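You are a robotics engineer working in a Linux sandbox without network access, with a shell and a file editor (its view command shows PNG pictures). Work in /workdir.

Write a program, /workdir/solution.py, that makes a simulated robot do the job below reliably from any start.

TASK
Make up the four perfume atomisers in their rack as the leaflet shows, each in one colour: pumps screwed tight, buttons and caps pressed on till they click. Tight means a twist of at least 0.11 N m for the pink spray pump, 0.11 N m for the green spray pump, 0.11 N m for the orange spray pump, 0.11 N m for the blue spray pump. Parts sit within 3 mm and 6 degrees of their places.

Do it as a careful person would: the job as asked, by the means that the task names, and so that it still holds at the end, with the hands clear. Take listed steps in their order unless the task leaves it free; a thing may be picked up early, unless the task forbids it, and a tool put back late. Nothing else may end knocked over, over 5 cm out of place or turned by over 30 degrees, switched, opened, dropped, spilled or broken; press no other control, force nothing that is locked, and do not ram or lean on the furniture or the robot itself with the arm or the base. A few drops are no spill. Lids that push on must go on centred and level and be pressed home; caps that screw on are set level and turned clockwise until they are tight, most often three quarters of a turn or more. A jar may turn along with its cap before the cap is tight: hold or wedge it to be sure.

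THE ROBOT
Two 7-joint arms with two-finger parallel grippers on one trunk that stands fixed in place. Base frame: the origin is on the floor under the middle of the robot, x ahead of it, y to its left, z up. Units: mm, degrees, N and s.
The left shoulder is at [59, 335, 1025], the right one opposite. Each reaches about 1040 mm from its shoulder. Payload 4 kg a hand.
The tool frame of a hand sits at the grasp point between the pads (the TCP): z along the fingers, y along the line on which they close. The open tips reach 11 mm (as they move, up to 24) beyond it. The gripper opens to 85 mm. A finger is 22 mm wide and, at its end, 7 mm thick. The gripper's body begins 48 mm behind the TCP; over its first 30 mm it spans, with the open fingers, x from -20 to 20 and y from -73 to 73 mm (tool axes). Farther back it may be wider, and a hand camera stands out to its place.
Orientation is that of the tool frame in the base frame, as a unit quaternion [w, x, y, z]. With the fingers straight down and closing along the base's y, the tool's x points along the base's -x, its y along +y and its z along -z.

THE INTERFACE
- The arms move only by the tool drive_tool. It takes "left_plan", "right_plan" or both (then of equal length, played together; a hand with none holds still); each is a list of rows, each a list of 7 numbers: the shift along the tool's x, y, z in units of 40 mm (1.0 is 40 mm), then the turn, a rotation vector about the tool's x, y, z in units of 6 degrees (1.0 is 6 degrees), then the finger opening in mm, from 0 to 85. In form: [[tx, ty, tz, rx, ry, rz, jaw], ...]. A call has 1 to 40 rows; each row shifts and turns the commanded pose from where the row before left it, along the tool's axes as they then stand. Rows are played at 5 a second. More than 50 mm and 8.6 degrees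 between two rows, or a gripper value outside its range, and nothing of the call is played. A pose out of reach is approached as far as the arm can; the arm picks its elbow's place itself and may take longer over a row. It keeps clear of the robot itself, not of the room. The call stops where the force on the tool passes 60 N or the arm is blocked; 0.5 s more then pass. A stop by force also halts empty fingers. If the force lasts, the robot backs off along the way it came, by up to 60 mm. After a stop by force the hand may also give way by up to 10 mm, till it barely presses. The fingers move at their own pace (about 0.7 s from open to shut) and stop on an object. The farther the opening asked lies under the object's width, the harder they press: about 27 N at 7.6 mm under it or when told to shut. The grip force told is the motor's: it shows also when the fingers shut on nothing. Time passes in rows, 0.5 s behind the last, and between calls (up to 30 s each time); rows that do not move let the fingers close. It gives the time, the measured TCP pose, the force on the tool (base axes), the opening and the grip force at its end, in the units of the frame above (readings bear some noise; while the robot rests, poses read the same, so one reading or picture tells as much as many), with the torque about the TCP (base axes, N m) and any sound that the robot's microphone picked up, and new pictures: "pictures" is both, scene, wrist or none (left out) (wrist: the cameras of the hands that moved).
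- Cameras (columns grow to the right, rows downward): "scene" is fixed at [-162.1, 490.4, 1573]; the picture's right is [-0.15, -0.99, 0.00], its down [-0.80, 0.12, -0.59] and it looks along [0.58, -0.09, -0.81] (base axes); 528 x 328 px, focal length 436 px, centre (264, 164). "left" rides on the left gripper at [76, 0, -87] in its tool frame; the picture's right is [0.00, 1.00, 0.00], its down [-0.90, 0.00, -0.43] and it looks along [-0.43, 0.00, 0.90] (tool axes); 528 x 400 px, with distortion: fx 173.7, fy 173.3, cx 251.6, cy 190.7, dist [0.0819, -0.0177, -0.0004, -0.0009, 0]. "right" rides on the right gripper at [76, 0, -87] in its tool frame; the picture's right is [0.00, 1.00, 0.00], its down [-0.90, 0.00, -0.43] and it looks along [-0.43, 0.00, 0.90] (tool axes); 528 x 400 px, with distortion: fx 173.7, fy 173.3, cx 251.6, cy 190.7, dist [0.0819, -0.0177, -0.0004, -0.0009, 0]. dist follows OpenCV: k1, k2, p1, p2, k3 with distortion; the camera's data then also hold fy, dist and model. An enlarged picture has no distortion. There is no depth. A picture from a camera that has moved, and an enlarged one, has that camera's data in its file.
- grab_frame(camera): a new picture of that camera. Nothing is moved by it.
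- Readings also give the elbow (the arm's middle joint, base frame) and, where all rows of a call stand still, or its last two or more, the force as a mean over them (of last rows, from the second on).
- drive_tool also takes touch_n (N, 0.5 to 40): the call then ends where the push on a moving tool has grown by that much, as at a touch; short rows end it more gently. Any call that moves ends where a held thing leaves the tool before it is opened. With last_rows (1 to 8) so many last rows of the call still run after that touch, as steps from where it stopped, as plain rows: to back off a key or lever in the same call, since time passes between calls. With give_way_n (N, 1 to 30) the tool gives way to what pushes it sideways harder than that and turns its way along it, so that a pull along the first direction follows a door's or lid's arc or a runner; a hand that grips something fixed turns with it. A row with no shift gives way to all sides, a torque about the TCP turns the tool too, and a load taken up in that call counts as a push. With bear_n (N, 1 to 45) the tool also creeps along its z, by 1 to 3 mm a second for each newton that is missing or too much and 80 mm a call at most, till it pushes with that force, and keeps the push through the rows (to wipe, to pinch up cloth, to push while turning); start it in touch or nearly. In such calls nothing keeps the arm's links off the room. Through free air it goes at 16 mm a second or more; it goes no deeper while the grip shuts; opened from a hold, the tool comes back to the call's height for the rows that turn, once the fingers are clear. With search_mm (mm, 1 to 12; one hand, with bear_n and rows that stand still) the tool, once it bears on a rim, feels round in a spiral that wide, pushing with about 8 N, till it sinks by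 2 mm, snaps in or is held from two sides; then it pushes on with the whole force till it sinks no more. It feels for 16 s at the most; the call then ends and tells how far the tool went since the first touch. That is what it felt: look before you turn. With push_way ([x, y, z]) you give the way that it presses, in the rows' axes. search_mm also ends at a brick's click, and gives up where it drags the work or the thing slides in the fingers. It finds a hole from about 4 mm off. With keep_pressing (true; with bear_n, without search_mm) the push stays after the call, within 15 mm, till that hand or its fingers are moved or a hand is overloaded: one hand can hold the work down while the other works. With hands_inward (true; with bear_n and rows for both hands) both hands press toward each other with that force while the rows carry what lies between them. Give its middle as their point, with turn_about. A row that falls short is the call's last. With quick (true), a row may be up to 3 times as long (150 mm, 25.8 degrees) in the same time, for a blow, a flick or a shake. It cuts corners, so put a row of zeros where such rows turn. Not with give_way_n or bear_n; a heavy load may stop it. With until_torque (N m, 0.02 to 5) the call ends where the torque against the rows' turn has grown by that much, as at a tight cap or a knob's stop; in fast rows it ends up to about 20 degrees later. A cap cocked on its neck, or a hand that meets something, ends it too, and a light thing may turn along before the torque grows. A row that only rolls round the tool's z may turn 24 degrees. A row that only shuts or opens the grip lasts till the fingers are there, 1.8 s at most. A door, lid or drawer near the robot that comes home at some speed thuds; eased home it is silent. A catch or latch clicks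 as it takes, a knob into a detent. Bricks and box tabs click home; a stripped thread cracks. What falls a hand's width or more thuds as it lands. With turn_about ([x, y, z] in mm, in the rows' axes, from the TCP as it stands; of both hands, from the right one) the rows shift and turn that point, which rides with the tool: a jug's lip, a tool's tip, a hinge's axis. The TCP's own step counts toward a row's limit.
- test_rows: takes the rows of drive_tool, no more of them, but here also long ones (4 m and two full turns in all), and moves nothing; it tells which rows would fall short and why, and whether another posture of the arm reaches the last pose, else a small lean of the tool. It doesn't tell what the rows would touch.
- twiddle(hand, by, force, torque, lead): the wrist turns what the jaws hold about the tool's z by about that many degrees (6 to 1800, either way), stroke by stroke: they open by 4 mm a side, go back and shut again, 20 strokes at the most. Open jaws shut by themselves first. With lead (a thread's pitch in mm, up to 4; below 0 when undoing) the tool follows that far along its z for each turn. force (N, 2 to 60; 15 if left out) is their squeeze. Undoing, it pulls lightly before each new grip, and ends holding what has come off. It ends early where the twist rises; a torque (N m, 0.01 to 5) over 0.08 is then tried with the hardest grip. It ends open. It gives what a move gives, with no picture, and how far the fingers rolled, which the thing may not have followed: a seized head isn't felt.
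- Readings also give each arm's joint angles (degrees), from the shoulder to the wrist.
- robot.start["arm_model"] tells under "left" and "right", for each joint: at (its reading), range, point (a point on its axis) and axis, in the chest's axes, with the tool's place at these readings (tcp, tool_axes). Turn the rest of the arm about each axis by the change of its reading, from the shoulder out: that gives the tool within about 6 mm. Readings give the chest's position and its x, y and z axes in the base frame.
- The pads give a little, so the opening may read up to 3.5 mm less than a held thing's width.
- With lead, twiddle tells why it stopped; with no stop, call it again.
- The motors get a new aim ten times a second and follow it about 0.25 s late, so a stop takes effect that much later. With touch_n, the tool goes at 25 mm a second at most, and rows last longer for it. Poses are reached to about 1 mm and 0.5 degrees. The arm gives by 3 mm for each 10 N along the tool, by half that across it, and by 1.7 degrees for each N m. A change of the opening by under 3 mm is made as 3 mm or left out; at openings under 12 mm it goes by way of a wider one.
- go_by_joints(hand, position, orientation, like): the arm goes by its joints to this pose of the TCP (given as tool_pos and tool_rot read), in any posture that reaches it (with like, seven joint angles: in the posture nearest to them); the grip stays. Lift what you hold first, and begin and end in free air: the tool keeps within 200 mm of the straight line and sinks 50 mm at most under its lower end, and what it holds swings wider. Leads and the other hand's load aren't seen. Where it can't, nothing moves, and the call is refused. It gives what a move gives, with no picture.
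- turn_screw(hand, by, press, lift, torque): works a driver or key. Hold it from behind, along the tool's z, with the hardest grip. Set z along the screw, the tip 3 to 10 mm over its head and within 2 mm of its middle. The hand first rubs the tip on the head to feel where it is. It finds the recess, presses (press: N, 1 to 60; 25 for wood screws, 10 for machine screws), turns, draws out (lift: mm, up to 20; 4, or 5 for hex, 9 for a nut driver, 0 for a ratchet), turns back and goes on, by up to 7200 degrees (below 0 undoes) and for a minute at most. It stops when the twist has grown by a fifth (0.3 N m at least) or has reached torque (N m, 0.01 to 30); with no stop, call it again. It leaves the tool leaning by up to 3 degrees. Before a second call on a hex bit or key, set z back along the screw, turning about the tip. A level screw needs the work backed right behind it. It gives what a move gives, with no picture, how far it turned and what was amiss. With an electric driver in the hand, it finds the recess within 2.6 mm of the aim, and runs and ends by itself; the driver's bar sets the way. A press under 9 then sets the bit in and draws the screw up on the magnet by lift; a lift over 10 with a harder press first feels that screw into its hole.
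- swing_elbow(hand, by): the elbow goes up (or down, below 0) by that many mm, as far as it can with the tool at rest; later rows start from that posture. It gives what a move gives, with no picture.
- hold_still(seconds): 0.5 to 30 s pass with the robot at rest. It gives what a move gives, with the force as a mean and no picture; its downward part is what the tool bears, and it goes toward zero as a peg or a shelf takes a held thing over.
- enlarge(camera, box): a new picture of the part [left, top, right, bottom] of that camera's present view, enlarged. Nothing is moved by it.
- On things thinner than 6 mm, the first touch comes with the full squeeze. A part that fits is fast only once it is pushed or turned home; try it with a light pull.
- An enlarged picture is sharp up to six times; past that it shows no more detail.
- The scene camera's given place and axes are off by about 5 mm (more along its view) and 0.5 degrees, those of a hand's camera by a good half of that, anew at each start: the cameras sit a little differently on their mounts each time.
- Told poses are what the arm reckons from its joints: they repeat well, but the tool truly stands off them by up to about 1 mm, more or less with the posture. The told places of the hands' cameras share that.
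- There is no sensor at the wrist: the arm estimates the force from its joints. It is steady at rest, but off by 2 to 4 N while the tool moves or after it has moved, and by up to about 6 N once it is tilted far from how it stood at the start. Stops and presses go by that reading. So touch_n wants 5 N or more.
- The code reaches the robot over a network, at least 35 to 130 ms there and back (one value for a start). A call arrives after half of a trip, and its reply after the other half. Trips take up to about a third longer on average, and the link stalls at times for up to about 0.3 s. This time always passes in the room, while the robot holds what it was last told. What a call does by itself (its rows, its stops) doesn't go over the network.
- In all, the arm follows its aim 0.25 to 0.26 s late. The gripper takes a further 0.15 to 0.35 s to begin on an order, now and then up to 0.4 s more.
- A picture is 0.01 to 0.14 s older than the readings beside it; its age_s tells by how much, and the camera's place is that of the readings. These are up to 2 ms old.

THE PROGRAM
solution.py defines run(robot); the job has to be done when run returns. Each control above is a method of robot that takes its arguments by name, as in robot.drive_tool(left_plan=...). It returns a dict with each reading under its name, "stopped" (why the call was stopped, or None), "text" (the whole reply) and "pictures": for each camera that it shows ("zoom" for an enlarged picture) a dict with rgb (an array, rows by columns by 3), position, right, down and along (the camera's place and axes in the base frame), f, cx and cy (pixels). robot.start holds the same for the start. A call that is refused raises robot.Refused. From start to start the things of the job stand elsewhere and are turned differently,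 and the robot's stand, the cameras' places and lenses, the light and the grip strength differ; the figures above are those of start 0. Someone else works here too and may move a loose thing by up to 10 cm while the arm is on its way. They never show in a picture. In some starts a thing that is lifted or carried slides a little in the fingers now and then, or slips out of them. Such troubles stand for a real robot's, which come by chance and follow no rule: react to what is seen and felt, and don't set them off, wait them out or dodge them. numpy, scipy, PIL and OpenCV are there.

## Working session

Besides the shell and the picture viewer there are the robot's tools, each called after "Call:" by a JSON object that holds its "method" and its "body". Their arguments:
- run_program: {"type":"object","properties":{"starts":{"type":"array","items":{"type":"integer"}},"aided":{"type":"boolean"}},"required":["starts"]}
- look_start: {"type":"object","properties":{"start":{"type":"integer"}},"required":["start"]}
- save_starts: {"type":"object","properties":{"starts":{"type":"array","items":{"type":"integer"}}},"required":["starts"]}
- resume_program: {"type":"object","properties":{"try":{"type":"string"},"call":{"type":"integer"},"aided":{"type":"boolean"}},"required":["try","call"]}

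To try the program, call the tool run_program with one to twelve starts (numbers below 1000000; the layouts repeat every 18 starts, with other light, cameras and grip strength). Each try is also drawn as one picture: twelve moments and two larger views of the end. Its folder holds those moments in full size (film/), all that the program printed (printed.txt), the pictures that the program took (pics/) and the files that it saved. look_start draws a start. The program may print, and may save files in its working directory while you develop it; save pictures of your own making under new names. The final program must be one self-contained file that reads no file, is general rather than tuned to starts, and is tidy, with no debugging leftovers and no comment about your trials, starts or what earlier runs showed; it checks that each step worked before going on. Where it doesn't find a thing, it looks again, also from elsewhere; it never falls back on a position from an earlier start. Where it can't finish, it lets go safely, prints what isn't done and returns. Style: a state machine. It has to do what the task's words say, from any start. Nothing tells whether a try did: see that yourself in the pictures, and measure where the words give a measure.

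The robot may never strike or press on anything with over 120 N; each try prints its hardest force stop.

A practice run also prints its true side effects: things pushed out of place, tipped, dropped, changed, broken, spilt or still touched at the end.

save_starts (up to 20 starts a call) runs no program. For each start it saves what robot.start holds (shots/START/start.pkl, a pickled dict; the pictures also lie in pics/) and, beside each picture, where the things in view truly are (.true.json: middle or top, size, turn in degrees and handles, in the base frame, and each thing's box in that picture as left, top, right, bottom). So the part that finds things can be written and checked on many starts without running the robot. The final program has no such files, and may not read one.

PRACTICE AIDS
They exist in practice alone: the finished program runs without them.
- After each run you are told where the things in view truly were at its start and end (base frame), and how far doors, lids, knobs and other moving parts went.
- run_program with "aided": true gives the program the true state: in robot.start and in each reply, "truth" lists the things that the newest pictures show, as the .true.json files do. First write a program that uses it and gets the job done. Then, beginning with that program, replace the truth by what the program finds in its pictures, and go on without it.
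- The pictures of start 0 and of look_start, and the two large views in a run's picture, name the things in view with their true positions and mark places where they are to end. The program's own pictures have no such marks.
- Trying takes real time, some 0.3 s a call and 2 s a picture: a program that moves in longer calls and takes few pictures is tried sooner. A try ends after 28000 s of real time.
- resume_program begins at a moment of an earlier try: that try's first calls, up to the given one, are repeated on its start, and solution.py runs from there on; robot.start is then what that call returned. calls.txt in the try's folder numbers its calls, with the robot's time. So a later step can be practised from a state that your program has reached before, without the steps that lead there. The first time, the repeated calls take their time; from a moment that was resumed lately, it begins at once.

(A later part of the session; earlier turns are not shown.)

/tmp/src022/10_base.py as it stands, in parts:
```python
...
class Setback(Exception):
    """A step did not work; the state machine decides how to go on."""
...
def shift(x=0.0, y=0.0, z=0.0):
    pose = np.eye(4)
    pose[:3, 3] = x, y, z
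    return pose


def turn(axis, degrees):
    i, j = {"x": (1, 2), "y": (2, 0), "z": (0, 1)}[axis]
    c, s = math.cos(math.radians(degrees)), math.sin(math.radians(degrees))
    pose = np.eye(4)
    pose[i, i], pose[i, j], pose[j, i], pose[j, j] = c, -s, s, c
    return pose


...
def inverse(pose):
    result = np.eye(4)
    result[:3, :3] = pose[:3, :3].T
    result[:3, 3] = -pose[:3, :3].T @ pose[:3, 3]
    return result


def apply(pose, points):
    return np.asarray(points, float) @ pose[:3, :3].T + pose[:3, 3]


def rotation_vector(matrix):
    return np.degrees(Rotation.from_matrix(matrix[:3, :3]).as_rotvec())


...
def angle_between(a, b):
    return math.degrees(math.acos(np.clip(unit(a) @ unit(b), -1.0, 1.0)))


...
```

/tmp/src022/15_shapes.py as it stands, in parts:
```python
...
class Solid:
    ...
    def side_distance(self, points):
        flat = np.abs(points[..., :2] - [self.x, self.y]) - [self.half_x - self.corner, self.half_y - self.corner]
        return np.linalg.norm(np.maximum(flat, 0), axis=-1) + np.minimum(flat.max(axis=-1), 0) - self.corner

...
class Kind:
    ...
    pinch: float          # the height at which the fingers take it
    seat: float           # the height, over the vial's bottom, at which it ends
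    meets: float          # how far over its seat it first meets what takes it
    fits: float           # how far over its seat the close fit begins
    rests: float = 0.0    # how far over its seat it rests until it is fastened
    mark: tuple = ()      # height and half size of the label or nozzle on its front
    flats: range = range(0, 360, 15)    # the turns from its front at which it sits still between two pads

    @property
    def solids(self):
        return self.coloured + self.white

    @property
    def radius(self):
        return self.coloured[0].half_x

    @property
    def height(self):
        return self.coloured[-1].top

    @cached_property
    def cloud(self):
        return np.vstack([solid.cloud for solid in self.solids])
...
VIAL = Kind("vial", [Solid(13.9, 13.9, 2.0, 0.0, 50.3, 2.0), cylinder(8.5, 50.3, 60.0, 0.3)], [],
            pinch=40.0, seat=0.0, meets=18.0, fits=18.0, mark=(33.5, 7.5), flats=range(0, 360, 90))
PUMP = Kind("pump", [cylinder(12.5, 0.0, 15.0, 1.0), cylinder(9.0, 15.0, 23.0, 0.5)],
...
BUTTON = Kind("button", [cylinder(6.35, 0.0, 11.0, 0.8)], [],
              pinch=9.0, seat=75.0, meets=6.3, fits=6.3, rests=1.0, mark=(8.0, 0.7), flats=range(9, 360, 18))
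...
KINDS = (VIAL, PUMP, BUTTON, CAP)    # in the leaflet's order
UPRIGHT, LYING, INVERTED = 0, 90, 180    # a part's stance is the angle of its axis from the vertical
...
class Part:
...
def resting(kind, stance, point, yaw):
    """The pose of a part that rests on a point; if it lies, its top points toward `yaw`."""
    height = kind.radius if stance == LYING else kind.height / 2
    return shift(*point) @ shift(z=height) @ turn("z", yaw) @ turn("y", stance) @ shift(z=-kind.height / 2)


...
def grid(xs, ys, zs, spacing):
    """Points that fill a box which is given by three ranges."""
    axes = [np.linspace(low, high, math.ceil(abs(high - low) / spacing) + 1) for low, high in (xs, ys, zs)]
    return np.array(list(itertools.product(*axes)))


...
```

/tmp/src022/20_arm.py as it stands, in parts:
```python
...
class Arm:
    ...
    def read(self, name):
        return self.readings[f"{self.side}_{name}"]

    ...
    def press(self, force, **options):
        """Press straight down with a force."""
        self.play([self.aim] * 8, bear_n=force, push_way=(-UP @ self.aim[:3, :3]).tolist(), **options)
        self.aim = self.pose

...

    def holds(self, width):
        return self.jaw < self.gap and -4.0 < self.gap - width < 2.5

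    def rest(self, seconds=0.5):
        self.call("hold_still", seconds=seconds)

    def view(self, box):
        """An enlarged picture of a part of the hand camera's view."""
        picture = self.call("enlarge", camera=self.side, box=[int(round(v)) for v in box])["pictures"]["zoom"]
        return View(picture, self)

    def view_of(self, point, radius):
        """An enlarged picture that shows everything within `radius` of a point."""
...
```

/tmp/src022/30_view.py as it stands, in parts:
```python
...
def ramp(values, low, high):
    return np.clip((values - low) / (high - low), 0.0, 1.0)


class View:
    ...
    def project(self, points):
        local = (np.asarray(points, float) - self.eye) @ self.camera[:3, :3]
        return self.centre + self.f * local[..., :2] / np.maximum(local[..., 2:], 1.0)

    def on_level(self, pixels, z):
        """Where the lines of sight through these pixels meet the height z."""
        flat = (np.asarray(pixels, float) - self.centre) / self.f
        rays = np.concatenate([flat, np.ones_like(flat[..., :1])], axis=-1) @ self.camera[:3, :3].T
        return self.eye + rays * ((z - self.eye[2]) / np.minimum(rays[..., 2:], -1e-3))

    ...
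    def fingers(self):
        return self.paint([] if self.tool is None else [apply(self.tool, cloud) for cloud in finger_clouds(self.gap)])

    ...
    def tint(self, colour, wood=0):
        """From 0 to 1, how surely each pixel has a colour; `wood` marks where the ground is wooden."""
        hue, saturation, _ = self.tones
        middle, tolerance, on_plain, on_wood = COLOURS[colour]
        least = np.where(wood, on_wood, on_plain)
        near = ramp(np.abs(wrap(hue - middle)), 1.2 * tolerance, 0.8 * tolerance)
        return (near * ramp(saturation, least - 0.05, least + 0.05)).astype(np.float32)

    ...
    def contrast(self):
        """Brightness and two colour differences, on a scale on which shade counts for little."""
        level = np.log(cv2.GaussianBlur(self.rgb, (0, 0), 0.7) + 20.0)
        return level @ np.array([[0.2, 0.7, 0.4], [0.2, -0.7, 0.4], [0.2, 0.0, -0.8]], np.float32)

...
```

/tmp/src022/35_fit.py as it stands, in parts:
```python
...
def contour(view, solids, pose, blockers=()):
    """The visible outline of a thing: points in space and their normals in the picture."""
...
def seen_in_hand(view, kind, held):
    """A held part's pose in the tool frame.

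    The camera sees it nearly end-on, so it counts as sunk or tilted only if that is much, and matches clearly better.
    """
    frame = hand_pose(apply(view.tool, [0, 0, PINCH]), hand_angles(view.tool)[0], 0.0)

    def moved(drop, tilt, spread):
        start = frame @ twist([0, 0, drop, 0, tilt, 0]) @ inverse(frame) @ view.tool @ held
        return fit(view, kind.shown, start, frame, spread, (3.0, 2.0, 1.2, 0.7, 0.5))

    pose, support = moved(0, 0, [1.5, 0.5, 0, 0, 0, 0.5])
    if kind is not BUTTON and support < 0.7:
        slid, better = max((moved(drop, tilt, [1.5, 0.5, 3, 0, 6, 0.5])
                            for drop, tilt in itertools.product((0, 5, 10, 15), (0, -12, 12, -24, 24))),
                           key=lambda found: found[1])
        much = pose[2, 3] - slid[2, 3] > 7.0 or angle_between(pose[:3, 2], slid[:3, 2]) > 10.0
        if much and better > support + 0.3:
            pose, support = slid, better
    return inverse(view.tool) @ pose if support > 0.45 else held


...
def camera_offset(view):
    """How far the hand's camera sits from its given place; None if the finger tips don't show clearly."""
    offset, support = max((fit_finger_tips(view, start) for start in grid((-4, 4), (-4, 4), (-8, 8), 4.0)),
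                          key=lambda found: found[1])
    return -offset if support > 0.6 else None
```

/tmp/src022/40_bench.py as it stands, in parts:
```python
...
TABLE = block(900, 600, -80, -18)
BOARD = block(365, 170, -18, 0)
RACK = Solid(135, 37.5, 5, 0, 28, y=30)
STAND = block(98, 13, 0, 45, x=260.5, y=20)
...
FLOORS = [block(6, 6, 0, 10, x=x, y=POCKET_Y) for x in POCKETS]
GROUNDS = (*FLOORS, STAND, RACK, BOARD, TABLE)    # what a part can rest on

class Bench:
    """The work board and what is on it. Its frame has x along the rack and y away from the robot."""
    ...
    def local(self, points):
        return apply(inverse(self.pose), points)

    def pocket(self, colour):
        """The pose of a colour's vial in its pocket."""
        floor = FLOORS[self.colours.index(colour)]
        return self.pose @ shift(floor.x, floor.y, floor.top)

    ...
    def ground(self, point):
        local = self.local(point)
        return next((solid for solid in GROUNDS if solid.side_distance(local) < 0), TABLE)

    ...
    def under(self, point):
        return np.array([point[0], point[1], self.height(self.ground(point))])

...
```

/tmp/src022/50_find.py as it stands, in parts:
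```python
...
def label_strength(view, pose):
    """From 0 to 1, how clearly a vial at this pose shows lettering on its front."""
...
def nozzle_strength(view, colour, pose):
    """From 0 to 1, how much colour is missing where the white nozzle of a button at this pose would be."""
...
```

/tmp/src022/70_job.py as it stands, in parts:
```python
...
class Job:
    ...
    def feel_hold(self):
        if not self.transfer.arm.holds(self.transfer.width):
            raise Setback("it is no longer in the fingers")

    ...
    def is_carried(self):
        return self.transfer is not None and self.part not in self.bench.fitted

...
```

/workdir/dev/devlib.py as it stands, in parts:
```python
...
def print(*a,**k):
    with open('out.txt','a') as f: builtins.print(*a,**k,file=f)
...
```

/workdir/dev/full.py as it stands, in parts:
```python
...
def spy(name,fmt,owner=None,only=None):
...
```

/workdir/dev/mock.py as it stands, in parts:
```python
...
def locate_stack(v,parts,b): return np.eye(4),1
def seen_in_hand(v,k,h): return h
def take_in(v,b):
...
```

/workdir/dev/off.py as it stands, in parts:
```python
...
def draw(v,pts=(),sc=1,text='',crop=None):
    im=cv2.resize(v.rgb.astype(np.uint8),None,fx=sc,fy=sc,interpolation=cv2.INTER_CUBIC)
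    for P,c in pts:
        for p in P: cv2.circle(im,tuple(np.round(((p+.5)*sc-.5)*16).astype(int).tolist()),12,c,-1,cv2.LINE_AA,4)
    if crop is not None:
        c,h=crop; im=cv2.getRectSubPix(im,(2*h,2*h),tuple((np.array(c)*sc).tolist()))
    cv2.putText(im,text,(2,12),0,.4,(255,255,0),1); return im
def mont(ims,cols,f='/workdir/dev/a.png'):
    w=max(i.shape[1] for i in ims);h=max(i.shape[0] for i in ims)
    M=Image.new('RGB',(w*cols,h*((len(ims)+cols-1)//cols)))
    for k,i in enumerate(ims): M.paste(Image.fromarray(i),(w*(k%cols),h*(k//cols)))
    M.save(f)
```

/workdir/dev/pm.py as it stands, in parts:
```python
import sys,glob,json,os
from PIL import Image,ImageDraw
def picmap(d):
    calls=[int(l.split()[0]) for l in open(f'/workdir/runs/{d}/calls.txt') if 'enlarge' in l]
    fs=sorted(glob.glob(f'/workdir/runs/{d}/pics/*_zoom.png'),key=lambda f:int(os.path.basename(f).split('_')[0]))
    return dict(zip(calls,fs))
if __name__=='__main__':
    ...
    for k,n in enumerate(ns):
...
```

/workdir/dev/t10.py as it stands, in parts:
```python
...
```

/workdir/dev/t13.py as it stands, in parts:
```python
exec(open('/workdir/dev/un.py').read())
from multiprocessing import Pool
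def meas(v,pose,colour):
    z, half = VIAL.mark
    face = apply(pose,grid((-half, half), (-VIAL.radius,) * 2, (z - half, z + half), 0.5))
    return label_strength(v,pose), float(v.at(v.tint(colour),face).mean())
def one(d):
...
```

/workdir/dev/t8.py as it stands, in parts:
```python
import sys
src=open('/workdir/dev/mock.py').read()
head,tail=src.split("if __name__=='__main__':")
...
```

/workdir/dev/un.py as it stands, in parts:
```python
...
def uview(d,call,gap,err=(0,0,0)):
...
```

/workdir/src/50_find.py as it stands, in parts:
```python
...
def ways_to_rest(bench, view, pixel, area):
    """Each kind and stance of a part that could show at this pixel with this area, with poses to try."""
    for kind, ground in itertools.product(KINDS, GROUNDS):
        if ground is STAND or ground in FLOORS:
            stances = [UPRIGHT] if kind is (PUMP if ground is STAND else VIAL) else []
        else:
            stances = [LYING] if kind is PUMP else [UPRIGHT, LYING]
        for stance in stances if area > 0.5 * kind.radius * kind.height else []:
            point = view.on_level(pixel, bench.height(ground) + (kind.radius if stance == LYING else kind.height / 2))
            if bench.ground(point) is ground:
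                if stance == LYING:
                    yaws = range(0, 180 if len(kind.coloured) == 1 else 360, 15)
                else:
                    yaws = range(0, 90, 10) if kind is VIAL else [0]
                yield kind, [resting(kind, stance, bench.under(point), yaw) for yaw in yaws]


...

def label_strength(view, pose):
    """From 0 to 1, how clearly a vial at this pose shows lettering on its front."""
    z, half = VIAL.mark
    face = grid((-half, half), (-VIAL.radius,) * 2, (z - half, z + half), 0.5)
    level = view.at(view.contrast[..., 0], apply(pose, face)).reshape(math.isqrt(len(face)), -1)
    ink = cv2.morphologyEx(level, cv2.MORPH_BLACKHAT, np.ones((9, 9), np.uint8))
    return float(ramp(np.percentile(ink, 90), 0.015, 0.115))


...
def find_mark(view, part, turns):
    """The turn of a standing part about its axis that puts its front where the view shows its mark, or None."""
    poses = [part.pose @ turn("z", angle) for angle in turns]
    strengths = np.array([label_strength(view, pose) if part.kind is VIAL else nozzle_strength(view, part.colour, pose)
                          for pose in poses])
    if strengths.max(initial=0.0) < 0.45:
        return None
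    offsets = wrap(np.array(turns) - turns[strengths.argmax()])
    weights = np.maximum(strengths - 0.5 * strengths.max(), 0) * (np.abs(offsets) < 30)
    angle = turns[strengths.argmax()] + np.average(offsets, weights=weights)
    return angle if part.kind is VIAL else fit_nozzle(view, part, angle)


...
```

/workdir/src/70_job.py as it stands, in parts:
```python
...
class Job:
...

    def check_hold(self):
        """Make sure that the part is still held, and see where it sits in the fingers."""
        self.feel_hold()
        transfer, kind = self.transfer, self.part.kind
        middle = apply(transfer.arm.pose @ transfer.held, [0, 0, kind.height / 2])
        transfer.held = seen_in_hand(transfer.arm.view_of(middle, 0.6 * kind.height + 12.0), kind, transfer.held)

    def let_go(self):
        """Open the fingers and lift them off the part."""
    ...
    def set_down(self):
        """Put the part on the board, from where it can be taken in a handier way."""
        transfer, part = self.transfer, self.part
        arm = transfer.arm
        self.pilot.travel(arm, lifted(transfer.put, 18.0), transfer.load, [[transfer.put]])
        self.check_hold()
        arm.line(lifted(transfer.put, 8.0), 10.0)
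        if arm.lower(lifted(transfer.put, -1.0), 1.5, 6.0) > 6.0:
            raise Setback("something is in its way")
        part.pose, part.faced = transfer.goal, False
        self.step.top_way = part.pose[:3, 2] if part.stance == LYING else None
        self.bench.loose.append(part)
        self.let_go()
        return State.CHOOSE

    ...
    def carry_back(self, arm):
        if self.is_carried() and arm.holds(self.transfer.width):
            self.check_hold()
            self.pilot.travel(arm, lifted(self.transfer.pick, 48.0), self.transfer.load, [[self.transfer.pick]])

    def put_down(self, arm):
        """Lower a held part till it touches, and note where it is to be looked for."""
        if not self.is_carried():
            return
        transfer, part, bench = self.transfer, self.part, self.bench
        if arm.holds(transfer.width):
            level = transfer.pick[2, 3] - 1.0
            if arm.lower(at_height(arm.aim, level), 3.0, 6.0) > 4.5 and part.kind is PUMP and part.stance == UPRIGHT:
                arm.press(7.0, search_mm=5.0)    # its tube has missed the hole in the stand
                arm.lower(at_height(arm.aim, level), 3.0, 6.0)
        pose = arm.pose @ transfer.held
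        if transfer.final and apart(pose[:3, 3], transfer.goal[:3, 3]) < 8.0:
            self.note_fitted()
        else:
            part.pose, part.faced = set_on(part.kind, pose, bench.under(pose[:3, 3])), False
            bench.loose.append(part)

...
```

```bash
cd /workdir; cat dev/full.py; cat dev/vials.py; cat dev/un.py; cat src/60_pilot.py
```

```text
TN={'vial':'perfume vial','pump':'spray pump','button':'spray button','cap':'atomiser cap'}
KNOWN={}; T0=time.time()
_c2=Arm.call
def _c3(self,control,**a):
    r=_c2(self,control,**a)
    for t in r.get('truth') or []: KNOWN[t['name']]=t
    return r
Arm.call=_c3
def tr(colour,kind):
    t=KNOWN.get(f'{colour} {TN[kind.name]}')
    return None if t is None else (t['centre'],t['yaw'],t['tilt'])
def desc(p):
    if p is None: return 'None'
    return f"{p} mid{p.middle} st{p.stance} yaw{heading(p.pose[:3,0]):.0f} top{heading(p.pose[:3,2]):.0f} sc{p.score:.2f} d{p.detail:.1f} faced={p.faced} TRUE {tr(p.colour,p.kind)}"
def wrap_state(name):
    f=getattr(Job,name)
    def g(self):
        if name!='choose':
            tag(f"{name}_{self.step.colour}_{self.step.kind.name}")
            print(f"== {name} {self.step.colour} {self.step.kind.name} t={self.arms[0].readings.get('t')} wall={time.time()-T0:.0f}")
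        r=f(self)
        if name in('seek','face','check'): print('   ->',desc(self.part))
        if name=='survey':
            for p in self.bench.loose: print('     ',desc(p))
        if name=='measure_rack':
            print('   board',self.bench.pose[:3,3],heading(self.bench.pose[:3,0]),self.bench.colours)
        if name=='check':
            dump()
            if DEV.get('until') and DEV['until'](self): raise KeyboardInterrupt
        return r
    setattr(Job,name,g)
for s in State: wrap_state(s.name.lower())
import inspect
def spy(name,fmt,owner=None,only=None):
    f=globals()[name] if owner is None else getattr(owner,name)
    def g(*a,**k):
        t0=time.process_time(); r=f(*a,**k)
        caller=inspect.stack(0)[1].function
        if only is None or only(caller): print(f"    [{name}<{caller}]",fmt(r,*a,**k),f"cpu{time.process_time()-t0:.1f}" if time.process_time()-t0>0.5 else '')
        return r
    if owner is None: globals()[name]=g
    else: setattr(owner,name,g)
def dpose(a,b):
    return f"d{a[:3,3]-b[:3,3]} r{rotation_vector(a@inverse(b))}"
spy('fit',lambda r,v,s,p,*a,**k:f"sup {r[1]:.2f} {dpose(r[0],p)}",only=lambda c:c not in('settle','locate','<genexpr>'))
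spy('settle',lambda r,v,p,*a,**k:f"sup {r:.2f} {desc(p)}",only=lambda c:c!='explain')
spy('slide_onto_edges',lambda r,v,s,p,*a,**k:dpose(r,p),only=lambda c:c!='locate')
spy('colour_share',lambda r,*a:f"{r:.2f}",only=lambda c:c!='take_in')
spy('camera_offset',lambda r,v:f"{r}")
spy('take_in',lambda r,*a:'')
spy('find_mark',lambda r,v,p,t:f"{r} of {t if len(t)<5 else len(t)} str {np.array([label_strength(v,p.pose@turn('z',a)) for a in t]) if p.kind is VIAL else max([nozzle_strength(v,p.colour,p.pose@turn('z',a)) for a in t],default=0)}")
spy('fit_nozzle',lambda r,v,p,a:f'{a:.1f} -> {r}')
spy('locate_stack',lambda r,v,ps,b:f"sup {r[1]:.2f} n{len(ps)} top{ps[-1].pose[2,3]:.1f} {dpose(r[0]@ps[0].pose,ps[0].pose)}")
spy('fault_seen',lambda r,*a:f"{r}",Job)
spy('feed',lambda r,j,*a:f"{r} TRUE {[tr(j.step.colour,k) for k in KINDS[:KINDS.index(j.step.kind)+1]][-2:]}",Job)
spy('seen_in_hand',lambda r,v,k,h:f"change {(r-h)[:3,3]} rot{rotation_vector(r@inverse(h))} mid{apply(v.tool@r,[0,0,k.height/2])}")
spy('plan',lambda t,*a:f"{t.arm.side} pick{np.round(hand_angles(t.pick))} put{np.round(hand_angles(t.put))} final={t.final} open{t.opening} cost{t.cost:.0f} goal{t.goal[:3,3]} held{t.held[:3,3]}",Planner)
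spy('wrench',lambda t,*a:f"{t[0].side} {np.round(hand_angles(t[1]))} stroke {t[2]}",Planner)
spy('sight_pocket',lambda r,j,*a:f"d{r[:3,3]}",Job)
spy('check_hold',lambda r,j:f"held{j.transfer.held[:3,3]} TRUE {tr(j.step.colour,j.step.kind)}",Job)
def run(robot):
    for t in robot.start.get('truth') or []: KNOWN[t['name']]=t
    try: Job(robot).run()
    except KeyboardInterrupt: pass
    except Exception: print(traceback.format_exc()); builtins.print(traceback.format_exc())
    dump()
    builtins.print(''.join(l for l in open('out.txt') if re.match(r'[a-zA-Z]',l)))
import re
_rec=Job.recover
def _guard(self):
    DEV['rec']=DEV.get('rec',0)+1
    if DEV['rec']>12 or self.arms[0].readings.get('t',0)>2300: raise KeyboardInterrupt
    return _rec(self)
Job.recover=_guard
DEV['until']=lambda j: not any(s.kind is VIAL for s in j.steps) or j.step.kind is not VIAL
exec(open('/workdir/dev/off.py').read())
sys.path.insert(0,'/workdir/dev')
from pm import picmap
def _rel():
    q=load('023_start110')[5]; return inverse(q['tool'])@View(dict(q['pic'],rgb=np.zeros((2,2,3)))).camera
REL=_rel()
def uview(d,call,gap,err=(0,0,0)):
    f=picmap(d)[call]; p=json.load(open(f[:-4]+'.json')); p['rgb']=np.array(Image.open(f).convert('RGB'))
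    tool=View(p).camera@inverse(REL)
    return View(p,FA(tool,gap,err))
# ---------------------------------------------------------------- moving through free air

PARK_HEIGHT = 1000.0
NO_LOAD = np.zeros((0, 3))


class Pilot:
    """Takes one hand at a time through free air, clear of the bench and of the joints' limits."""

    def __init__(self, arms, bench):
        self.arms, self.bench = arms, bench
        self.out = list(arms)    # the arms that are not parked

    def other(self, arm):
        return next(other for other in self.arms if other is not arm)

    def parked(self, arm, yaw=None):
        """The pose at which a hand is out of the other one's way and has room to turn."""
        direction = 0.6 * heading(self.bench.pose[:3, 1]) + math.copysign(14.0, arm.chain.shoulder[1])
        point = (arm.chain.shoulder + 430.0 * toward(direction)) * [1, 1, 0] + PARK_HEIGHT * UP
        return hand_pose(point, direction if yaw is None else yaw, 5.0)

    def slack(self, arm, *poses):
        """How far these poses lie within an arm's reach and off the other, parked hand."""
        spot = self.parked(self.other(arm))[:3, 3]
        return min(min(arm.chain.slack(pose), apart(arm.chain.wrist(pose), spot) - 220.0) for pose in poses)

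    def arm_for(self, point):
        """The arm that is better placed for a point; the one at work has a head start."""
        return min(self.arms, key=lambda arm: max(apart(arm.chain.shoulder, point), 680.0) - 40.0 * (arm in self.out))

    def routes(self, start, end, shape, but=()):
        """Ways up, across and down between two poses, for a shape in the tool frame; the shorter turn comes first."""
        obstacles = self.bench.obstacles(but)
        vials_about = sum(part.kind is VIAL for part in self.bench.fitted) < len(POCKETS)
        floor = self.bench.height(BOARD) + (VIAL.height if vials_about else CAP.height) + 10.0
        spin = wrap(hand_angles(end)[0] - hand_angles(start)[0])
        for way in [spin] + [spin - math.copysign(360.0, spin)] * int(abs(spin) > 30.0):
            for z in np.arange(min(start[2, 3], end[2, 3]), PARK_HEIGHT + 80.0, 12.0):
                first, last = (at_height(pose, max(z, pose[2, 3])) for pose in (start, end))
                across = [first] + between(first, last, 32.0, way)
                points = np.vstack([apply(pose, shape) for pose in across])
                if points[:, 2].min() > floor and clearance(points, obstacles) > 14.0:
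                    yield between(start, first, 20.0) + across + [last] + between(last, end, 20.0)
                    break

    def approaches(self, arm, goal, shape):
        """Ways to a pose: straight on, or else by a new posture at the parking place (given first, or None)."""
        for route in self.routes(arm.aim, goal, shape):
            yield None, route
        turned = self.parked(arm, hand_angles(goal)[0])
        for route in itertools.islice(self.routes(turned, goal, shape), 1):
            for joints in arm.chain.postures(turned):
                yield joints, route

    def travel(self, arm, goal, load=NO_LOAD, then=((),)):
        """Take a hand to a pose, in a posture from which one of the lists of poses in `then` can follow."""
        if self.other(arm) in self.out:
            self.park(self.other(arm))
        self.out = [arm]
        self.fly(arm, goal, load, then)

    def best_way(self, arm, goal, shape, then):
        """The margin to the joints' limits, the new posture if any, and the route of a good way to a pose."""
        best = 0.0, None, None
        for (joints, route), sequel in ((way, sequel) for way in self.approaches(arm, goal, shape) for sequel in then):
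            margin = arm.chain.follow(arm.joints if joints is None else joints, route + list(sequel))[1]
            if margin > best[0] + 1.0:
                best = margin, joints, route
            if margin > 9.0:
                break
        return best

    def fly(self, arm, goal, load=NO_LOAD, then=((),)):
        shape = np.vstack([moving_hand(arm.gap, arm.jaw), load])
        _, joints, route = self.best_way(arm, goal, shape, then)
        if route is None:
            raise Setback(f"the {arm.side} arm has no way to {goal[:3, 3].round()}")
        if joints is not None:
            self.withdraw(arm, shape)
            arm.swing(self.parked(arm, hand_angles(goal)[0]), joints)
        arm.move(route)

    def withdraw(self, arm, shape):
        """Take a hand to its parking place, turned whichever way is easiest."""
        ends = [self.parked(arm, hand_angles(arm.aim)[0] + angle) for angle in (0, 60, -60, 120, -120)]
        routes = [route for end in ends for route in self.routes(arm.aim, end, shape)]
        if not routes:
            raise Setback(f"the {arm.side} arm has no way back")
        easiest = max(routes, key=lambda route: min(arm.chain.follow(arm.joints, route)[1], 9.0) - 0.1 * len(route))
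        stopped = arm.play(easiest)
        if stopped:
            raise Setback(f"the {arm.side} arm was stopped: {stopped}")

    def park(self, arm):
        self.fly(arm, self.parked(arm))
        self.out = [other for other in self.out if other is not arm]

    def vantage(self, arm, points, offset):
        """A hand pose whose camera sees points from this offset, or from somewhat farther; None if there is none."""
        middle = np.mean(points, axis=0)
        radial, now = heading(middle - arm.chain.shoulder), hand_angles(arm.aim)[0]
        attitudes = sorted(itertools.product(radial + np.arange(-120, 121, 20), (-15, 0, 10, 20, 30, 42)),
                           key=lambda pair: abs(pair[0] - radial) + 0.8 * abs(wrap(pair[0] - now)) + abs(pair[1] - 18))
        obstacles, shape = self.bench.obstacles(), hand_cloud(OPEN)
        for extra, (yaw, lean) in itertools.product((0, 25, 50, 90), attitudes):
            pose = hand_pose([0, 0, 0], yaw, lean)
            pose = shift(*(middle + offset + extra * unit(offset) - (pose @ CAMERA)[:3, 3])) @ pose
            if (self.slack(arm, pose) > 20.0 and all(map(in_sight, apply(inverse(pose), points)))
                    and clearance(apply(pose, shape), obstacles) > 16.0):
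                return pose
        return None

    def look_from(self, points, offset):
        """Bring a camera to about this offset from some points; returns its arm, or None if neither gets there."""
        first = self.arm_for(np.mean(points, axis=0))
        for arm in (first, self.other(first)):
            pose = self.vantage(arm, points, np.asarray(offset, float))
            if pose is not None:
                arm.jaw = OPEN
                self.travel(arm, pose)
                return arm
        return None

    def over_plain_board(self, arm):
        """Hand poses at which the camera sees the finger tips against the front of the board, the handiest first."""
        yaw = heading(self.bench.pose[:3, 1])
        poses = [hand_pose(apply(self.bench.pose, [x, -60, 125]), yaw, 22.0) for x in range(-240, 241, 60)]
        return sorted((pose for pose in poses if self.slack(arm, pose) > 20.0),
                      key=lambda pose: apart(pose[:3, 3], arm.chain.shoulder))


def in_sight(point):
    """Whether a point in the tool frame shows in the hand's picture, well off the open fingers."""
    x, y, depth = apply(inverse(CAMERA), point)
    line = CAMERA[:3, 3] + np.arange(60.0, 170.0, 8.0)[:, None] * unit(point - CAMERA[:3, 3])
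    return (abs(x) < 0.95 * depth and -0.8 * depth < y < 0.35 * depth
            and np.linalg.norm(line[:, None] - hand_cloud(OPEN), axis=2).min() > 20.0)
```

```bash
cd /workdir; cat > /tmp/ed1.py <<'EOF'
import re
def sub(path, old, new):
    s=open(path).read(); assert s.count(old)==1,(path,old,s.count(old)); open(path,'w').write(s.replace(old,new))
sub('src/15_shapes.py','pinch=40.0, seat=0.0','pinch=34.0, seat=0.0')
# seen_in_hand
sub('src/35_fit.py','''    """A held part's pose in the tool frame.

''','''    """A held part's pose in the tool frame, and whether it has slid in the fingers.

''')
sub('src/35_fit.py','''    if kind is not BUTTON and support < 0.7:
        slid, better = max((moved(drop, tilt, [1.5, 0.5, 3, 0, 6, 0.5])
                            for drop, tilt in itertools.product((0, 5, 10, 15), (0, -12, 12, -24, 24))),
                           key=lambda found: found[1])
        much = pose[2, 3] - slid[2, 3] > 7.0 or angle_between(pose[:3, 2], slid[:3, 2]) > 10.0
        if much and better > support + 0.3:
            pose, support = slid, better
    return inverse(view.tool) @ pose if support > 0.45 else held
''','''    if kind is not BUTTON and support < 0.7:
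        slips = itertools.product(np.arange(0.0, kind.height - kind.pinch + 7.0, 5.0), (0, -12, 12, -24, 24))
        slid, better = max((moved(*slip, [1.5, 0.5, 3, 0, 6, 0.5]) for slip in slips), key=lambda found: found[1])
        much = pose[2, 3] - slid[2, 3] > 7.0 or angle_between(pose[:3, 2], slid[:3, 2]) > 10.0
        if much and better > max(support + 0.3, 0.45):
            return inverse(view.tool) @ slid, True
    return inverse(view.tool) @ pose if support > 0.45 else held, False
''')
sub('src/70_job.py','''    def check_hold(self):
        """Make sure that the part is still held, and see where it sits in the fingers."""
        self.feel_hold()
        transfer, kind = self.transfer, self.part.kind
        middle = apply(transfer.arm.pose @ transfer.held, [0, 0, kind.height / 2])
        transfer.held = seen_in_hand(transfer.arm.view_of(middle, 0.6 * kind.height + 12.0), kind, transfer.held)
''','''    def see_hold(self):
        """Look where the part sits in the fingers; returns whether it has slid."""
        transfer, kind = self.transfer, self.part.kind
        middle = apply(transfer.arm.pose @ transfer.held, [0, 0, kind.height / 2])
        transfer.held, slid = seen_in_hand(transfer.arm.view_of(middle, 0.6 * kind.height + 12.0), kind, transfer.held)
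        return slid

    def check_hold(self):
        """Make sure that the part is still held as it was taken."""
        self.feel_hold()
        if self.see_hold():
            raise Setback("it has slid in the fingers")
''')
sub('src/70_job.py','''[[transfer.put]])
        self.check_hold()
''','''[[transfer.put]])
        self.feel_hold()
        self.see_hold()
''')
sub('src/70_job.py','''        self.feel_hold()
        if above > 2.0 and not arm.clicked:
            arm.press(7.0, search_mm=search)
            above = arm.pose[2, 3] - rest[2, 3]
        return above <= (kind.fits - kind.rests) / 2 or arm.clicked
''','''        halfway = (kind.fits - kind.rests) / 2
        self.feel_hold()
        if above > halfway and not arm.clicked:
            arm.press(7.0, search_mm=search)
            above = arm.pose[2, 3] - rest[2, 3]
            if kind is VIAL:    # the search can tip it in the fingers
                self.check_hold()
        return above <= halfway or arm.clicked
''')
sub('src/70_job.py','''        if self.is_carried() and arm.holds(self.transfer.width):
            self.check_hold()
''','''        if self.is_carried() and arm.is_loaded:
            self.see_hold()
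''')
sub('src/70_job.py','''        if arm.holds(transfer.width):
            level =''','''        if arm.is_loaded:
            level =''')
sub('src/20_arm.py','''    def holds(self, width):
        return self.jaw < self.gap and -4.0 < self.gap - width < 2.5
''','''    def holds(self, width):
        return self.jaw < self.gap and -4.0 < self.gap - width < 2.5
''')
sub('src/20_arm.py','''    @property
    def clicked(self):''','''    @property
    def is_loaded(self):
        """Whether something keeps the fingers from closing."""
        return self.gap > self.jaw + 4.0

    @property
    def clicked(self):''')
# grounds
sub('src/40_bench.py','GROUNDS = (*FLOORS, STAND, RACK, BOARD, TABLE)','GROUNDS = (STAND, RACK, BOARD, TABLE)')
sub('src/50_find.py','''    for kind, ground in itertools.product(KINDS, GROUNDS):''','''    for kind, ground in itertools.product(KINDS, (*FLOORS, *GROUNDS)):''')
sub('src/50_find.py','''            point = view.on_level(pixel, bench.height(ground) + (kind.radius if stance == LYING else kind.height / 2))
            if bench.ground(point) is ground:
''','''            level = bench.height(ground)
            point = view.on_level(pixel, level + (kind.radius if stance == LYING else kind.height / 2))
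            if ground.side_distance(bench.local(point)) < 0 if ground in FLOORS else bench.ground(point) is ground:
''')
sub('src/50_find.py','resting(kind, stance, bench.under(point), yaw)','resting(kind, stance, [*point[:2], level], yaw)')
# labels
sub('src/50_find.py','''def label_strength(view, pose):
    """From 0 to 1, how clearly a vial at this pose shows lettering on its front."""
    z, half = VIAL.mark
    face = grid((-half, half), (-VIAL.radius,) * 2, (z - half, z + half), 0.5)
    level = view.at(view.contrast[..., 0], apply(pose, face)).reshape(math.isqrt(len(face)), -1)
    ink = cv2.morphologyEx(level, cv2.MORPH_BLACKHAT, np.ones((9, 9), np.uint8))
    return float(ramp(np.percentile(ink, 90), 0.015, 0.115))
''','''def label_strength(view, colour, pose):
    """From 0 to 1, how clearly a vial at this pose shows lettering on white, and not mirrored in its colour."""
    z, half = VIAL.mark
    face = apply(pose, grid((-half, half), (-VIAL.radius,) * 2, (z - half, z + half), 0.5))
    level = view.at(view.contrast[..., 0], face).reshape(math.isqrt(len(face)), -1)
    ink = cv2.morphologyEx(level, cv2.MORPH_BLACKHAT, np.ones((9, 9), np.uint8))
    return float(ramp(np.percentile(ink, 90), 0.015, 0.115) * (1 - 0.6 * view.at(view.tint(colour), face).mean()))
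''')
sub('src/50_find.py','''    poses = [part.pose @ turn("z", angle) for angle in turns]
    strengths = np.array([label_strength(view, pose) if part.kind is VIAL else nozzle_strength(view, part.colour, pose)
                          for pose in poses])
''','''    strength = label_strength if part.kind is VIAL else nozzle_strength
    strengths = np.array([strength(view, part.colour, part.pose @ turn("z", angle)) for angle in turns])
''')
sub('dev/full.py',"label_strength(v,p.pose@turn('z',a))","label_strength(v,p.colour,p.pose@turn('z',a))")
sub('dev/full.py','''f"change {(r-h)[:3,3]} rot{rotation_vector(r@inverse(h))} mid{apply(v.tool@r,[0,0,k.height/2])}")''','''f"change {(r[0]-h)[:3,3]} rot{rotation_vector(r[0]@inverse(h))} mid{apply(v.tool@r[0],[0,0,k.height/2])} slid={r[1]}")''')
sub('dev/full.py',"spy('check_hold',","spy('see_hold',")
sub('dev/mock.py','def seen_in_hand(v,k,h): return h','def seen_in_hand(v,k,h): return h,False')
sub('dev/t13.py','label_strength(v,pose)','label_strength(v,colour,pose)')
EOF
python3 /tmp/ed1.py && bash dev/build.sh && awk 'length>120' solution.py | wc -l; python3 dev/t10.py 2>&1 | grep -v "^      " | cut -c1-220; python3 dev/t13.py | cut -c1-200
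```

```text
0
122 orange vial 90 [33.84 33.77 41.9 ] 0.49 1.4
{('orange', 'vial', 0, 768): 2048, ('orange', 'vial', 0, 786): 2139, ('orange', 'vial', 90, 800): 3289}
123 orange cap 90 [31.79 26.95 40.4 ] 0.46 4.1
{('orange', 'vial', 0, 768): 13718, ('orange', 'vial', 0, 786): 13144, ('orange', 'vial', 90, 800): 17722}
pink 70 label ink [0.96 1.   1.  ] tint [0. 0. 0. 0.] | blank 76 ink [0.   0.02 0.07] tint [0.97 1.   1.  ]
green 74 label ink [0.86 1.   1.  ] tint [0.   0.   0.   0.03] | blank 74 ink [0.   0.03 0.07] tint [0.64 0.82 1.  ]
orange 74 label ink [0.65 0.99 1.  ] tint [0.   0.   0.01 0.58] | blank 88 ink [0.   0.04 0.16] tint [0.78 0.97 1.  ]
blue 78 label ink [0.93 1.   1.  ] tint [0. 0. 0. 0.] | blank 82 ink [0.   0.04 0.31] tint [0.92 0.99 1.  ]
('018_start33', 44, 'face', 'blue', 90) 0.31 0.98
('021_start24', 33, 'face', 'orange', 0) 0.69 0.27
('021_start24', 39, 'check', 'orange', 0) 0.65 0.58
('021_start51', 43, 'face', 'blue', 90) 0.30 0.99
```

```bash
cd /workdir; python3 dev/t10.py 2>&1 | grep "orange" | cut -c1-160
```

```text
       orange vial 0 [34.53 31.13 40.  ] 1 sup 0.32
       orange vial 0 [33.59 33.68 58.  ] 52 sup 0.28
       orange vial 90 [33.84 33.77 41.9 ] -180 sup 0.48
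       orange pump 0 [186.9   24.61  56.5 ] -33 sup 0.64
122 orange vial 90 [33.84 33.77 41.9 ] 0.49 1.4
{('orange', 'vial', 0, 768): 2048, ('orange', 'vial', 0, 786): 2139, ('orange', 'vial', 90, 800): 3289}
       orange vial 0 [32.94 28.62 40.  ] -18 sup 0.33
       orange vial 0 [34.76 33.19 58.  ] -113 sup 0.33
       orange vial 90 [33.53 33.26 41.9 ] 180 sup 0.48
       orange cap 90 [31.79 26.95 40.4 ] 90 sup 0.52
       orange vial 90 [33.98 32.91 41.9 ] -180 sup 0.35
       orange pump 90 [36.43 52.55 40.5 ] -179 sup 0.43
       orange cap 0 [36.04 51.82 41.5 ] -152 sup 0.25
       orange cap 90 [34.61 53.03 40.4 ] 92 sup 0.50
123 orange cap 90 [31.79 26.95 40.4 ] 0.46 4.1
{('orange', 'vial', 0, 768): 13718, ('orange', 'vial', 0, 786): 13144, ('orange', 'vial', 90, 800): 17722}
```

View /workdir/dev/a.png

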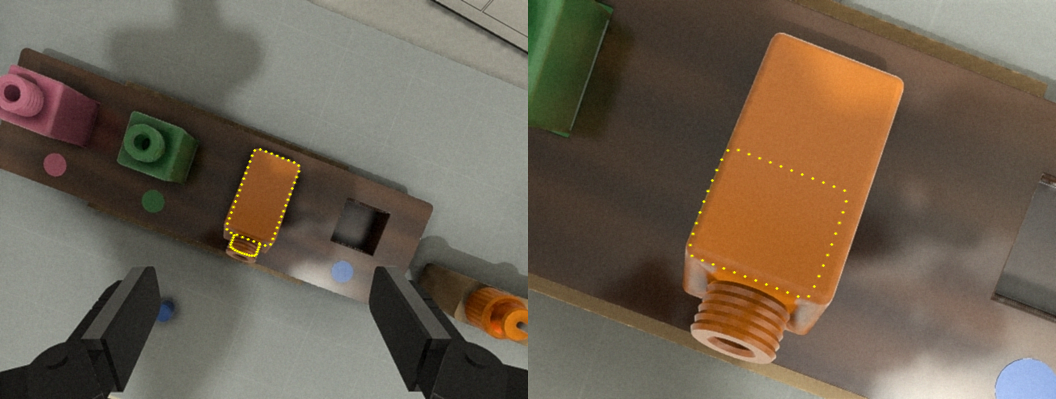

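```bash
cd /workdir; sed -n 1,139p src/30_view.py; grep -i "orange perfume" runs/022_start110/*.txt | tail -3 | cut -c1-300
```

```text
# ---------------------------------------------------------------- pictures

# For each colour: its hue, the hue's tolerance, and the least saturation on plain ground and on wood.
COLOURS = {"pink": (338.0, 22.0, 0.14, 0.25), "green": (128.0, 42.0, 0.11, 0.15),
           "orange": (27.0, 14.0, 0.3, 0.62), "blue": (218.0, 26.0, 0.18, 0.2)}


def ramp(values, low, high):
    return np.clip((values - low) / (high - low), 0.0, 1.0)


class View:
    """An undistorted picture with its camera; a hand's view also knows where its fingers were."""

    def __init__(self, picture, arm=None):
        self.rgb = np.asarray(picture["rgb"], np.float32)
        self.f = picture["f"]
        self.centre = np.array([picture["cx"], picture["cy"]]) - 0.5
        self.camera = shift(*picture["position"])
        axes = np.array([picture["right"], picture["down"], picture["along"]], float).T
        self.camera[:3, :3] = Rotation.from_matrix(axes).as_matrix()
        self.tool, self.gap = (arm.pose, arm.gap) if arm else (None, None)
        if arm:
            self.camera[:3, 3] += self.tool[:3, :3] @ arm.camera_error

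    @property
    def eye(self):
        return self.camera[:3, 3]

    def project(self, points):
        local = (np.asarray(points, float) - self.eye) @ self.camera[:3, :3]
        return self.centre + self.f * local[..., :2] / np.maximum(local[..., 2:], 1.0)

    def on_level(self, pixels, z):
        """Where the lines of sight through these pixels meet the height z."""
        flat = (np.asarray(pixels, float) - self.centre) / self.f
        rays = np.concatenate([flat, np.ones_like(flat[..., :1])], axis=-1) @ self.camera[:3, :3].T
        return self.eye + rays * ((z - self.eye[2]) / np.minimum(rays[..., 2:], -1e-3))

    def scale(self, point):
        """Pixels for each millimetre at a point."""
        return self.f / max((point - self.eye) @ self.camera[:3, 2], 1.0)

    def sees(self, pixels, border=2.0):
        rows, columns = self.rgb.shape[:2]
        return np.all((pixels >= border) & (pixels <= np.array([columns, rows]) - 1 - border), axis=-1)

    def sample(self, image, pixels):
        """Bilinear samples of an image at pixels given as an n x m x 2 array."""
        pixels = np.asarray(pixels, np.float32)
        return cv2.remap(image, pixels[..., 0], pixels[..., 1], cv2.INTER_LINEAR, borderMode=cv2.BORDER_REPLICATE)

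    def at(self, image, points):
        """An image's values where these points appear."""
        return self.sample(image, self.project(points)[None])[0]

    def paint(self, clouds, grow=0):
        """A mask of what the convex hulls of these point clouds cover, grown by some pixels."""
        mask = np.zeros(self.rgb.shape[:2], np.uint8)
        for cloud in clouds:
            corners = cv2.convexHull(np.clip(self.project(cloud), -1e4, 1e4).astype(np.float32))
            cv2.fillConvexPoly(mask, np.round(corners * 16).astype(np.int32), 1, shift=4)
        return grown(mask, grow)

    @cached_property
    def fingers(self):
        return self.paint([] if self.tool is None else [apply(self.tool, cloud) for cloud in finger_clouds(self.gap)])

    @cached_property
    def tones(self):
        """Hue, saturation and brightness, after the colour cast is taken out."""
        smooth = cv2.GaussianBlur(self.rgb, (0, 0), 0.7)
        top = smooth.max(axis=2)
        grey = (top > 60) & (top < 245) & (top - smooth.min(axis=2) < 0.25 * top)
        if grey.mean() > 0.1:
            cast = np.median(smooth[grey] / smooth[grey].mean(axis=1, keepdims=True), axis=0)
            smooth = smooth / cast.astype(np.float32)
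        hue, saturation, brightness = cv2.split(cv2.cvtColor(smooth, cv2.COLOR_RGB2HSV))
        return hue, saturation * brightness / (brightness + 8.0), brightness

    def tint(self, colour, wood=0):
        """From 0 to 1, how surely each pixel has a colour; `wood` marks where the ground is wooden."""
        hue, saturation, _ = self.tones
        middle, tolerance, on_plain, on_wood = COLOURS[colour]
        least = np.where(wood, on_wood, on_plain)
        near = ramp(np.abs(wrap(hue - middle)), 1.2 * tolerance, 0.8 * tolerance)
        return (near * ramp(saturation, least - 0.05, least + 0.05)).astype(np.float32)

    @cached_property
    def glare(self):
        return ramp(self.rgb.max(axis=2), 235.0, 250.0)

    @cached_property
    def contrast(self):
        """Brightness and two colour differences, on a scale on which shade counts for little."""
        level = np.log(cv2.GaussianBlur(self.rgb, (0, 0), 0.7) + 20.0)
        return level @ np.array([[0.2, 0.7, 0.4], [0.2, -0.7, 0.4], [0.2, 0.0, -0.8]], np.float32)

    def outline(self, cloud, count):
        """Points on the outline of a convex cloud, and their outward normals in the picture."""
        pixels = self.project(cloud)
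        order = cv2.convexHull(pixels.astype(np.float32), returnPoints=False)[:, 0]
        order = np.append(order, order[0])
        sides = np.diff(pixels[order], axis=0)
        run = np.concatenate([[0], np.cumsum(np.linalg.norm(sides, axis=1))])
        places = (np.arange(count) + 0.5) / count * run[-1]
        points = np.column_stack([np.interp(places, run, cloud[order, k]) for k in range(3)])
        normals = unit(sides[np.minimum(np.searchsorted(run, places) - 1, len(sides) - 1)]) @ [[0, -1], [1, 0]]
        return points, normals

    def slopes(self, pixels, normals, offsets, image):
        """The slope of an image along each normal, at offsets that lie half a pixel apart."""
        lines = pixels[:, None] + offsets[:, None] * normals[:, None]
        across = (normals @ [[0, -1], [1, 0]])[:, None]
        profile = sum(self.sample(image, lines + side * across) for side in (-1.5, 0.0, 1.5)) / 3
        return gaussian_filter1d(profile, 2.0, axis=1, order=1)

    def edges(self, pixels, normals, reach, image=None):
        """Along each normal, the offset of the strongest edge within `reach` pixels, and its strength.

        With an image of its own, only edges at which that image falls outward count.
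        """
        offsets = np.arange(-reach - 3.0, reach + 3.01, 0.5)
        slope = self.slopes(pixels, normals, offsets, self.contrast if image is None else image)
        strength = np.linalg.norm(slope, axis=2) if image is None else np.maximum(-slope, 0.0)
        best = (strength * np.exp(-0.5 * (offsets / (reach + 1.0)) ** 2))[:, 5:-5].argmax(axis=1) + 5
        before, peak, after = (strength[np.arange(len(best)), best + k] for k in (-1, 0, 1))
        fine = np.clip(0.5 * (before - after) / np.minimum(before - 2 * peak + after, -1e-9), -1, 1)
        return offsets[best] + 0.5 * fine, peak


def grown(mask, pixels):
    return cv2.dilate(mask, cv2.getStructuringElement(cv2.MORPH_ELLIPSE, (2 * round(pixels) + 1,) * 2))


def shrunk(mask, pixels):
    return 1 - grown(1 - mask, pixels)
```

```bash
cd /workdir; cat > dev/t14.py <<'EOF'
exec(open('/workdir/dev/un.py').read())
d='022_start110'
err=camera_offset(uview(d,12,85))
B=shift(686,-50,758)@turn('z',-90); b=Bench(B,list(COLOURS))
for c in ('pink','green'): b.fitted.append(Part(c,VIAL,b.pocket(c)))
ims=[]
for c in (122,123):
    v=uview(d,c,85,err)
    h,s,val=v.tones
    p=apply(B,[31,35,56]); print(v.at(h,p[None]),v.at(s,p[None]), v.at(s,apply(B,[[31,50,56],[31,20,56],[60,40,28],[0,20,28],[70,10,28]])), v.at(val,apply(B,[[31,50,56],[31,20,56],[60,40,28],[0,20,28],[70,10,28]])))
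    ims.append(np.repeat((v.tint('orange',1)*255).astype(np.uint8)[...,None],3,2))
    ims.append(np.repeat((np.clip(s,0,1)*255).astype(np.uint8)[...,None],3,2))
mont(ims,2)
EOF
python3 dev/t14.py; ls runs/022_start110; grep -rn "orange perfume" runs/022_start110 --include=*.txt --include=*.json -l | head -3
```

```text
[24.44] [0.68] [0.66 0.76 0.18 0.18 0.16] [134.16 127.9   63.72  43.52  95.28]
[27.73] [0.64] [0.63 0.71 0.08 0.11 0.08] [167.76 164.16  82.63  55.28 121.88]
calls.txt
film
film.png
pics
printed.txt
solution.py
```

View /workdir/dev/a.png

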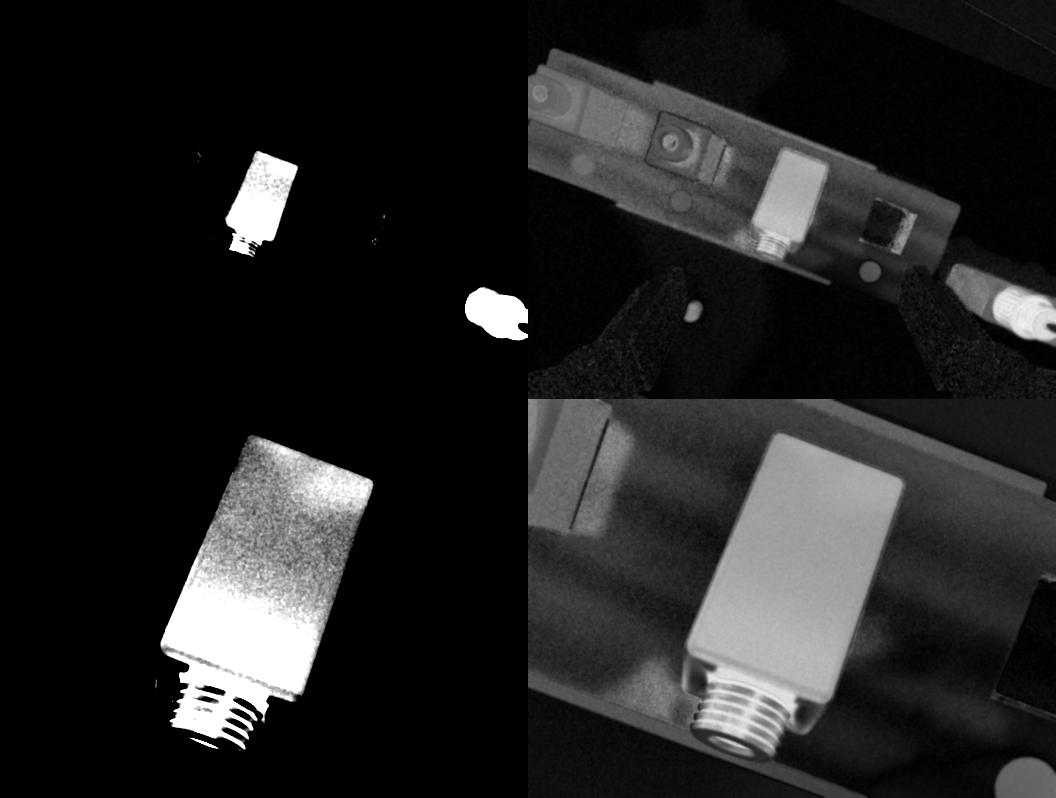

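```bash
cd /workdir; cat > dev/t14.py <<'EOF'
exec(open('/workdir/dev/un.py').read())
d='022_start110'
err=camera_offset(uview(d,12,85)); print(err)
B=shift(686,-50,758)@turn('z',-90); b=Bench(B,list(COLOURS))
ims=[]
for c in (122,123):
    v=uview(d,c,85,err)
    best=[]
    for dy in (22,26,30,34):
      for tilt in (0,-10,-20):
        p=resting(VIAL,LYING,apply(B,[33,dy,28]),180)
        m=apply(p,[0,0,30]); p=shift(*m)@turn('y',-tilt)@shift(*-m)@p
        q,s=fit(v,VIAL.coloured,p,shift(*m),[4,4,8,5,10,5],(3,2,1.2,.7,.5))
        best.append((s,q))
    s,q=max(best,key=lambda t:t[0]); print(c,s,b.local(apply(q,[0,0,30])),angle_between(q[:3,2],UP))
    o=[(v.project(contour(v,VIAL.coloured,q)[0]),(255,255,0)),(v.project(contour(v,DOTS+RIMS,B)[0]),(0,255,255))]
    ims.append(draw(v,o))
mont(ims,2)
EOF
python3 dev/t14.py
```

```text
[ 1.46  1.62 -2.4 ]
122 0.8232254981994629 [33.67 30.56 55.91] 73.6412659984902
123 0.9054054021835327 [33.7  31.67 53.07] 66.871211177284
```

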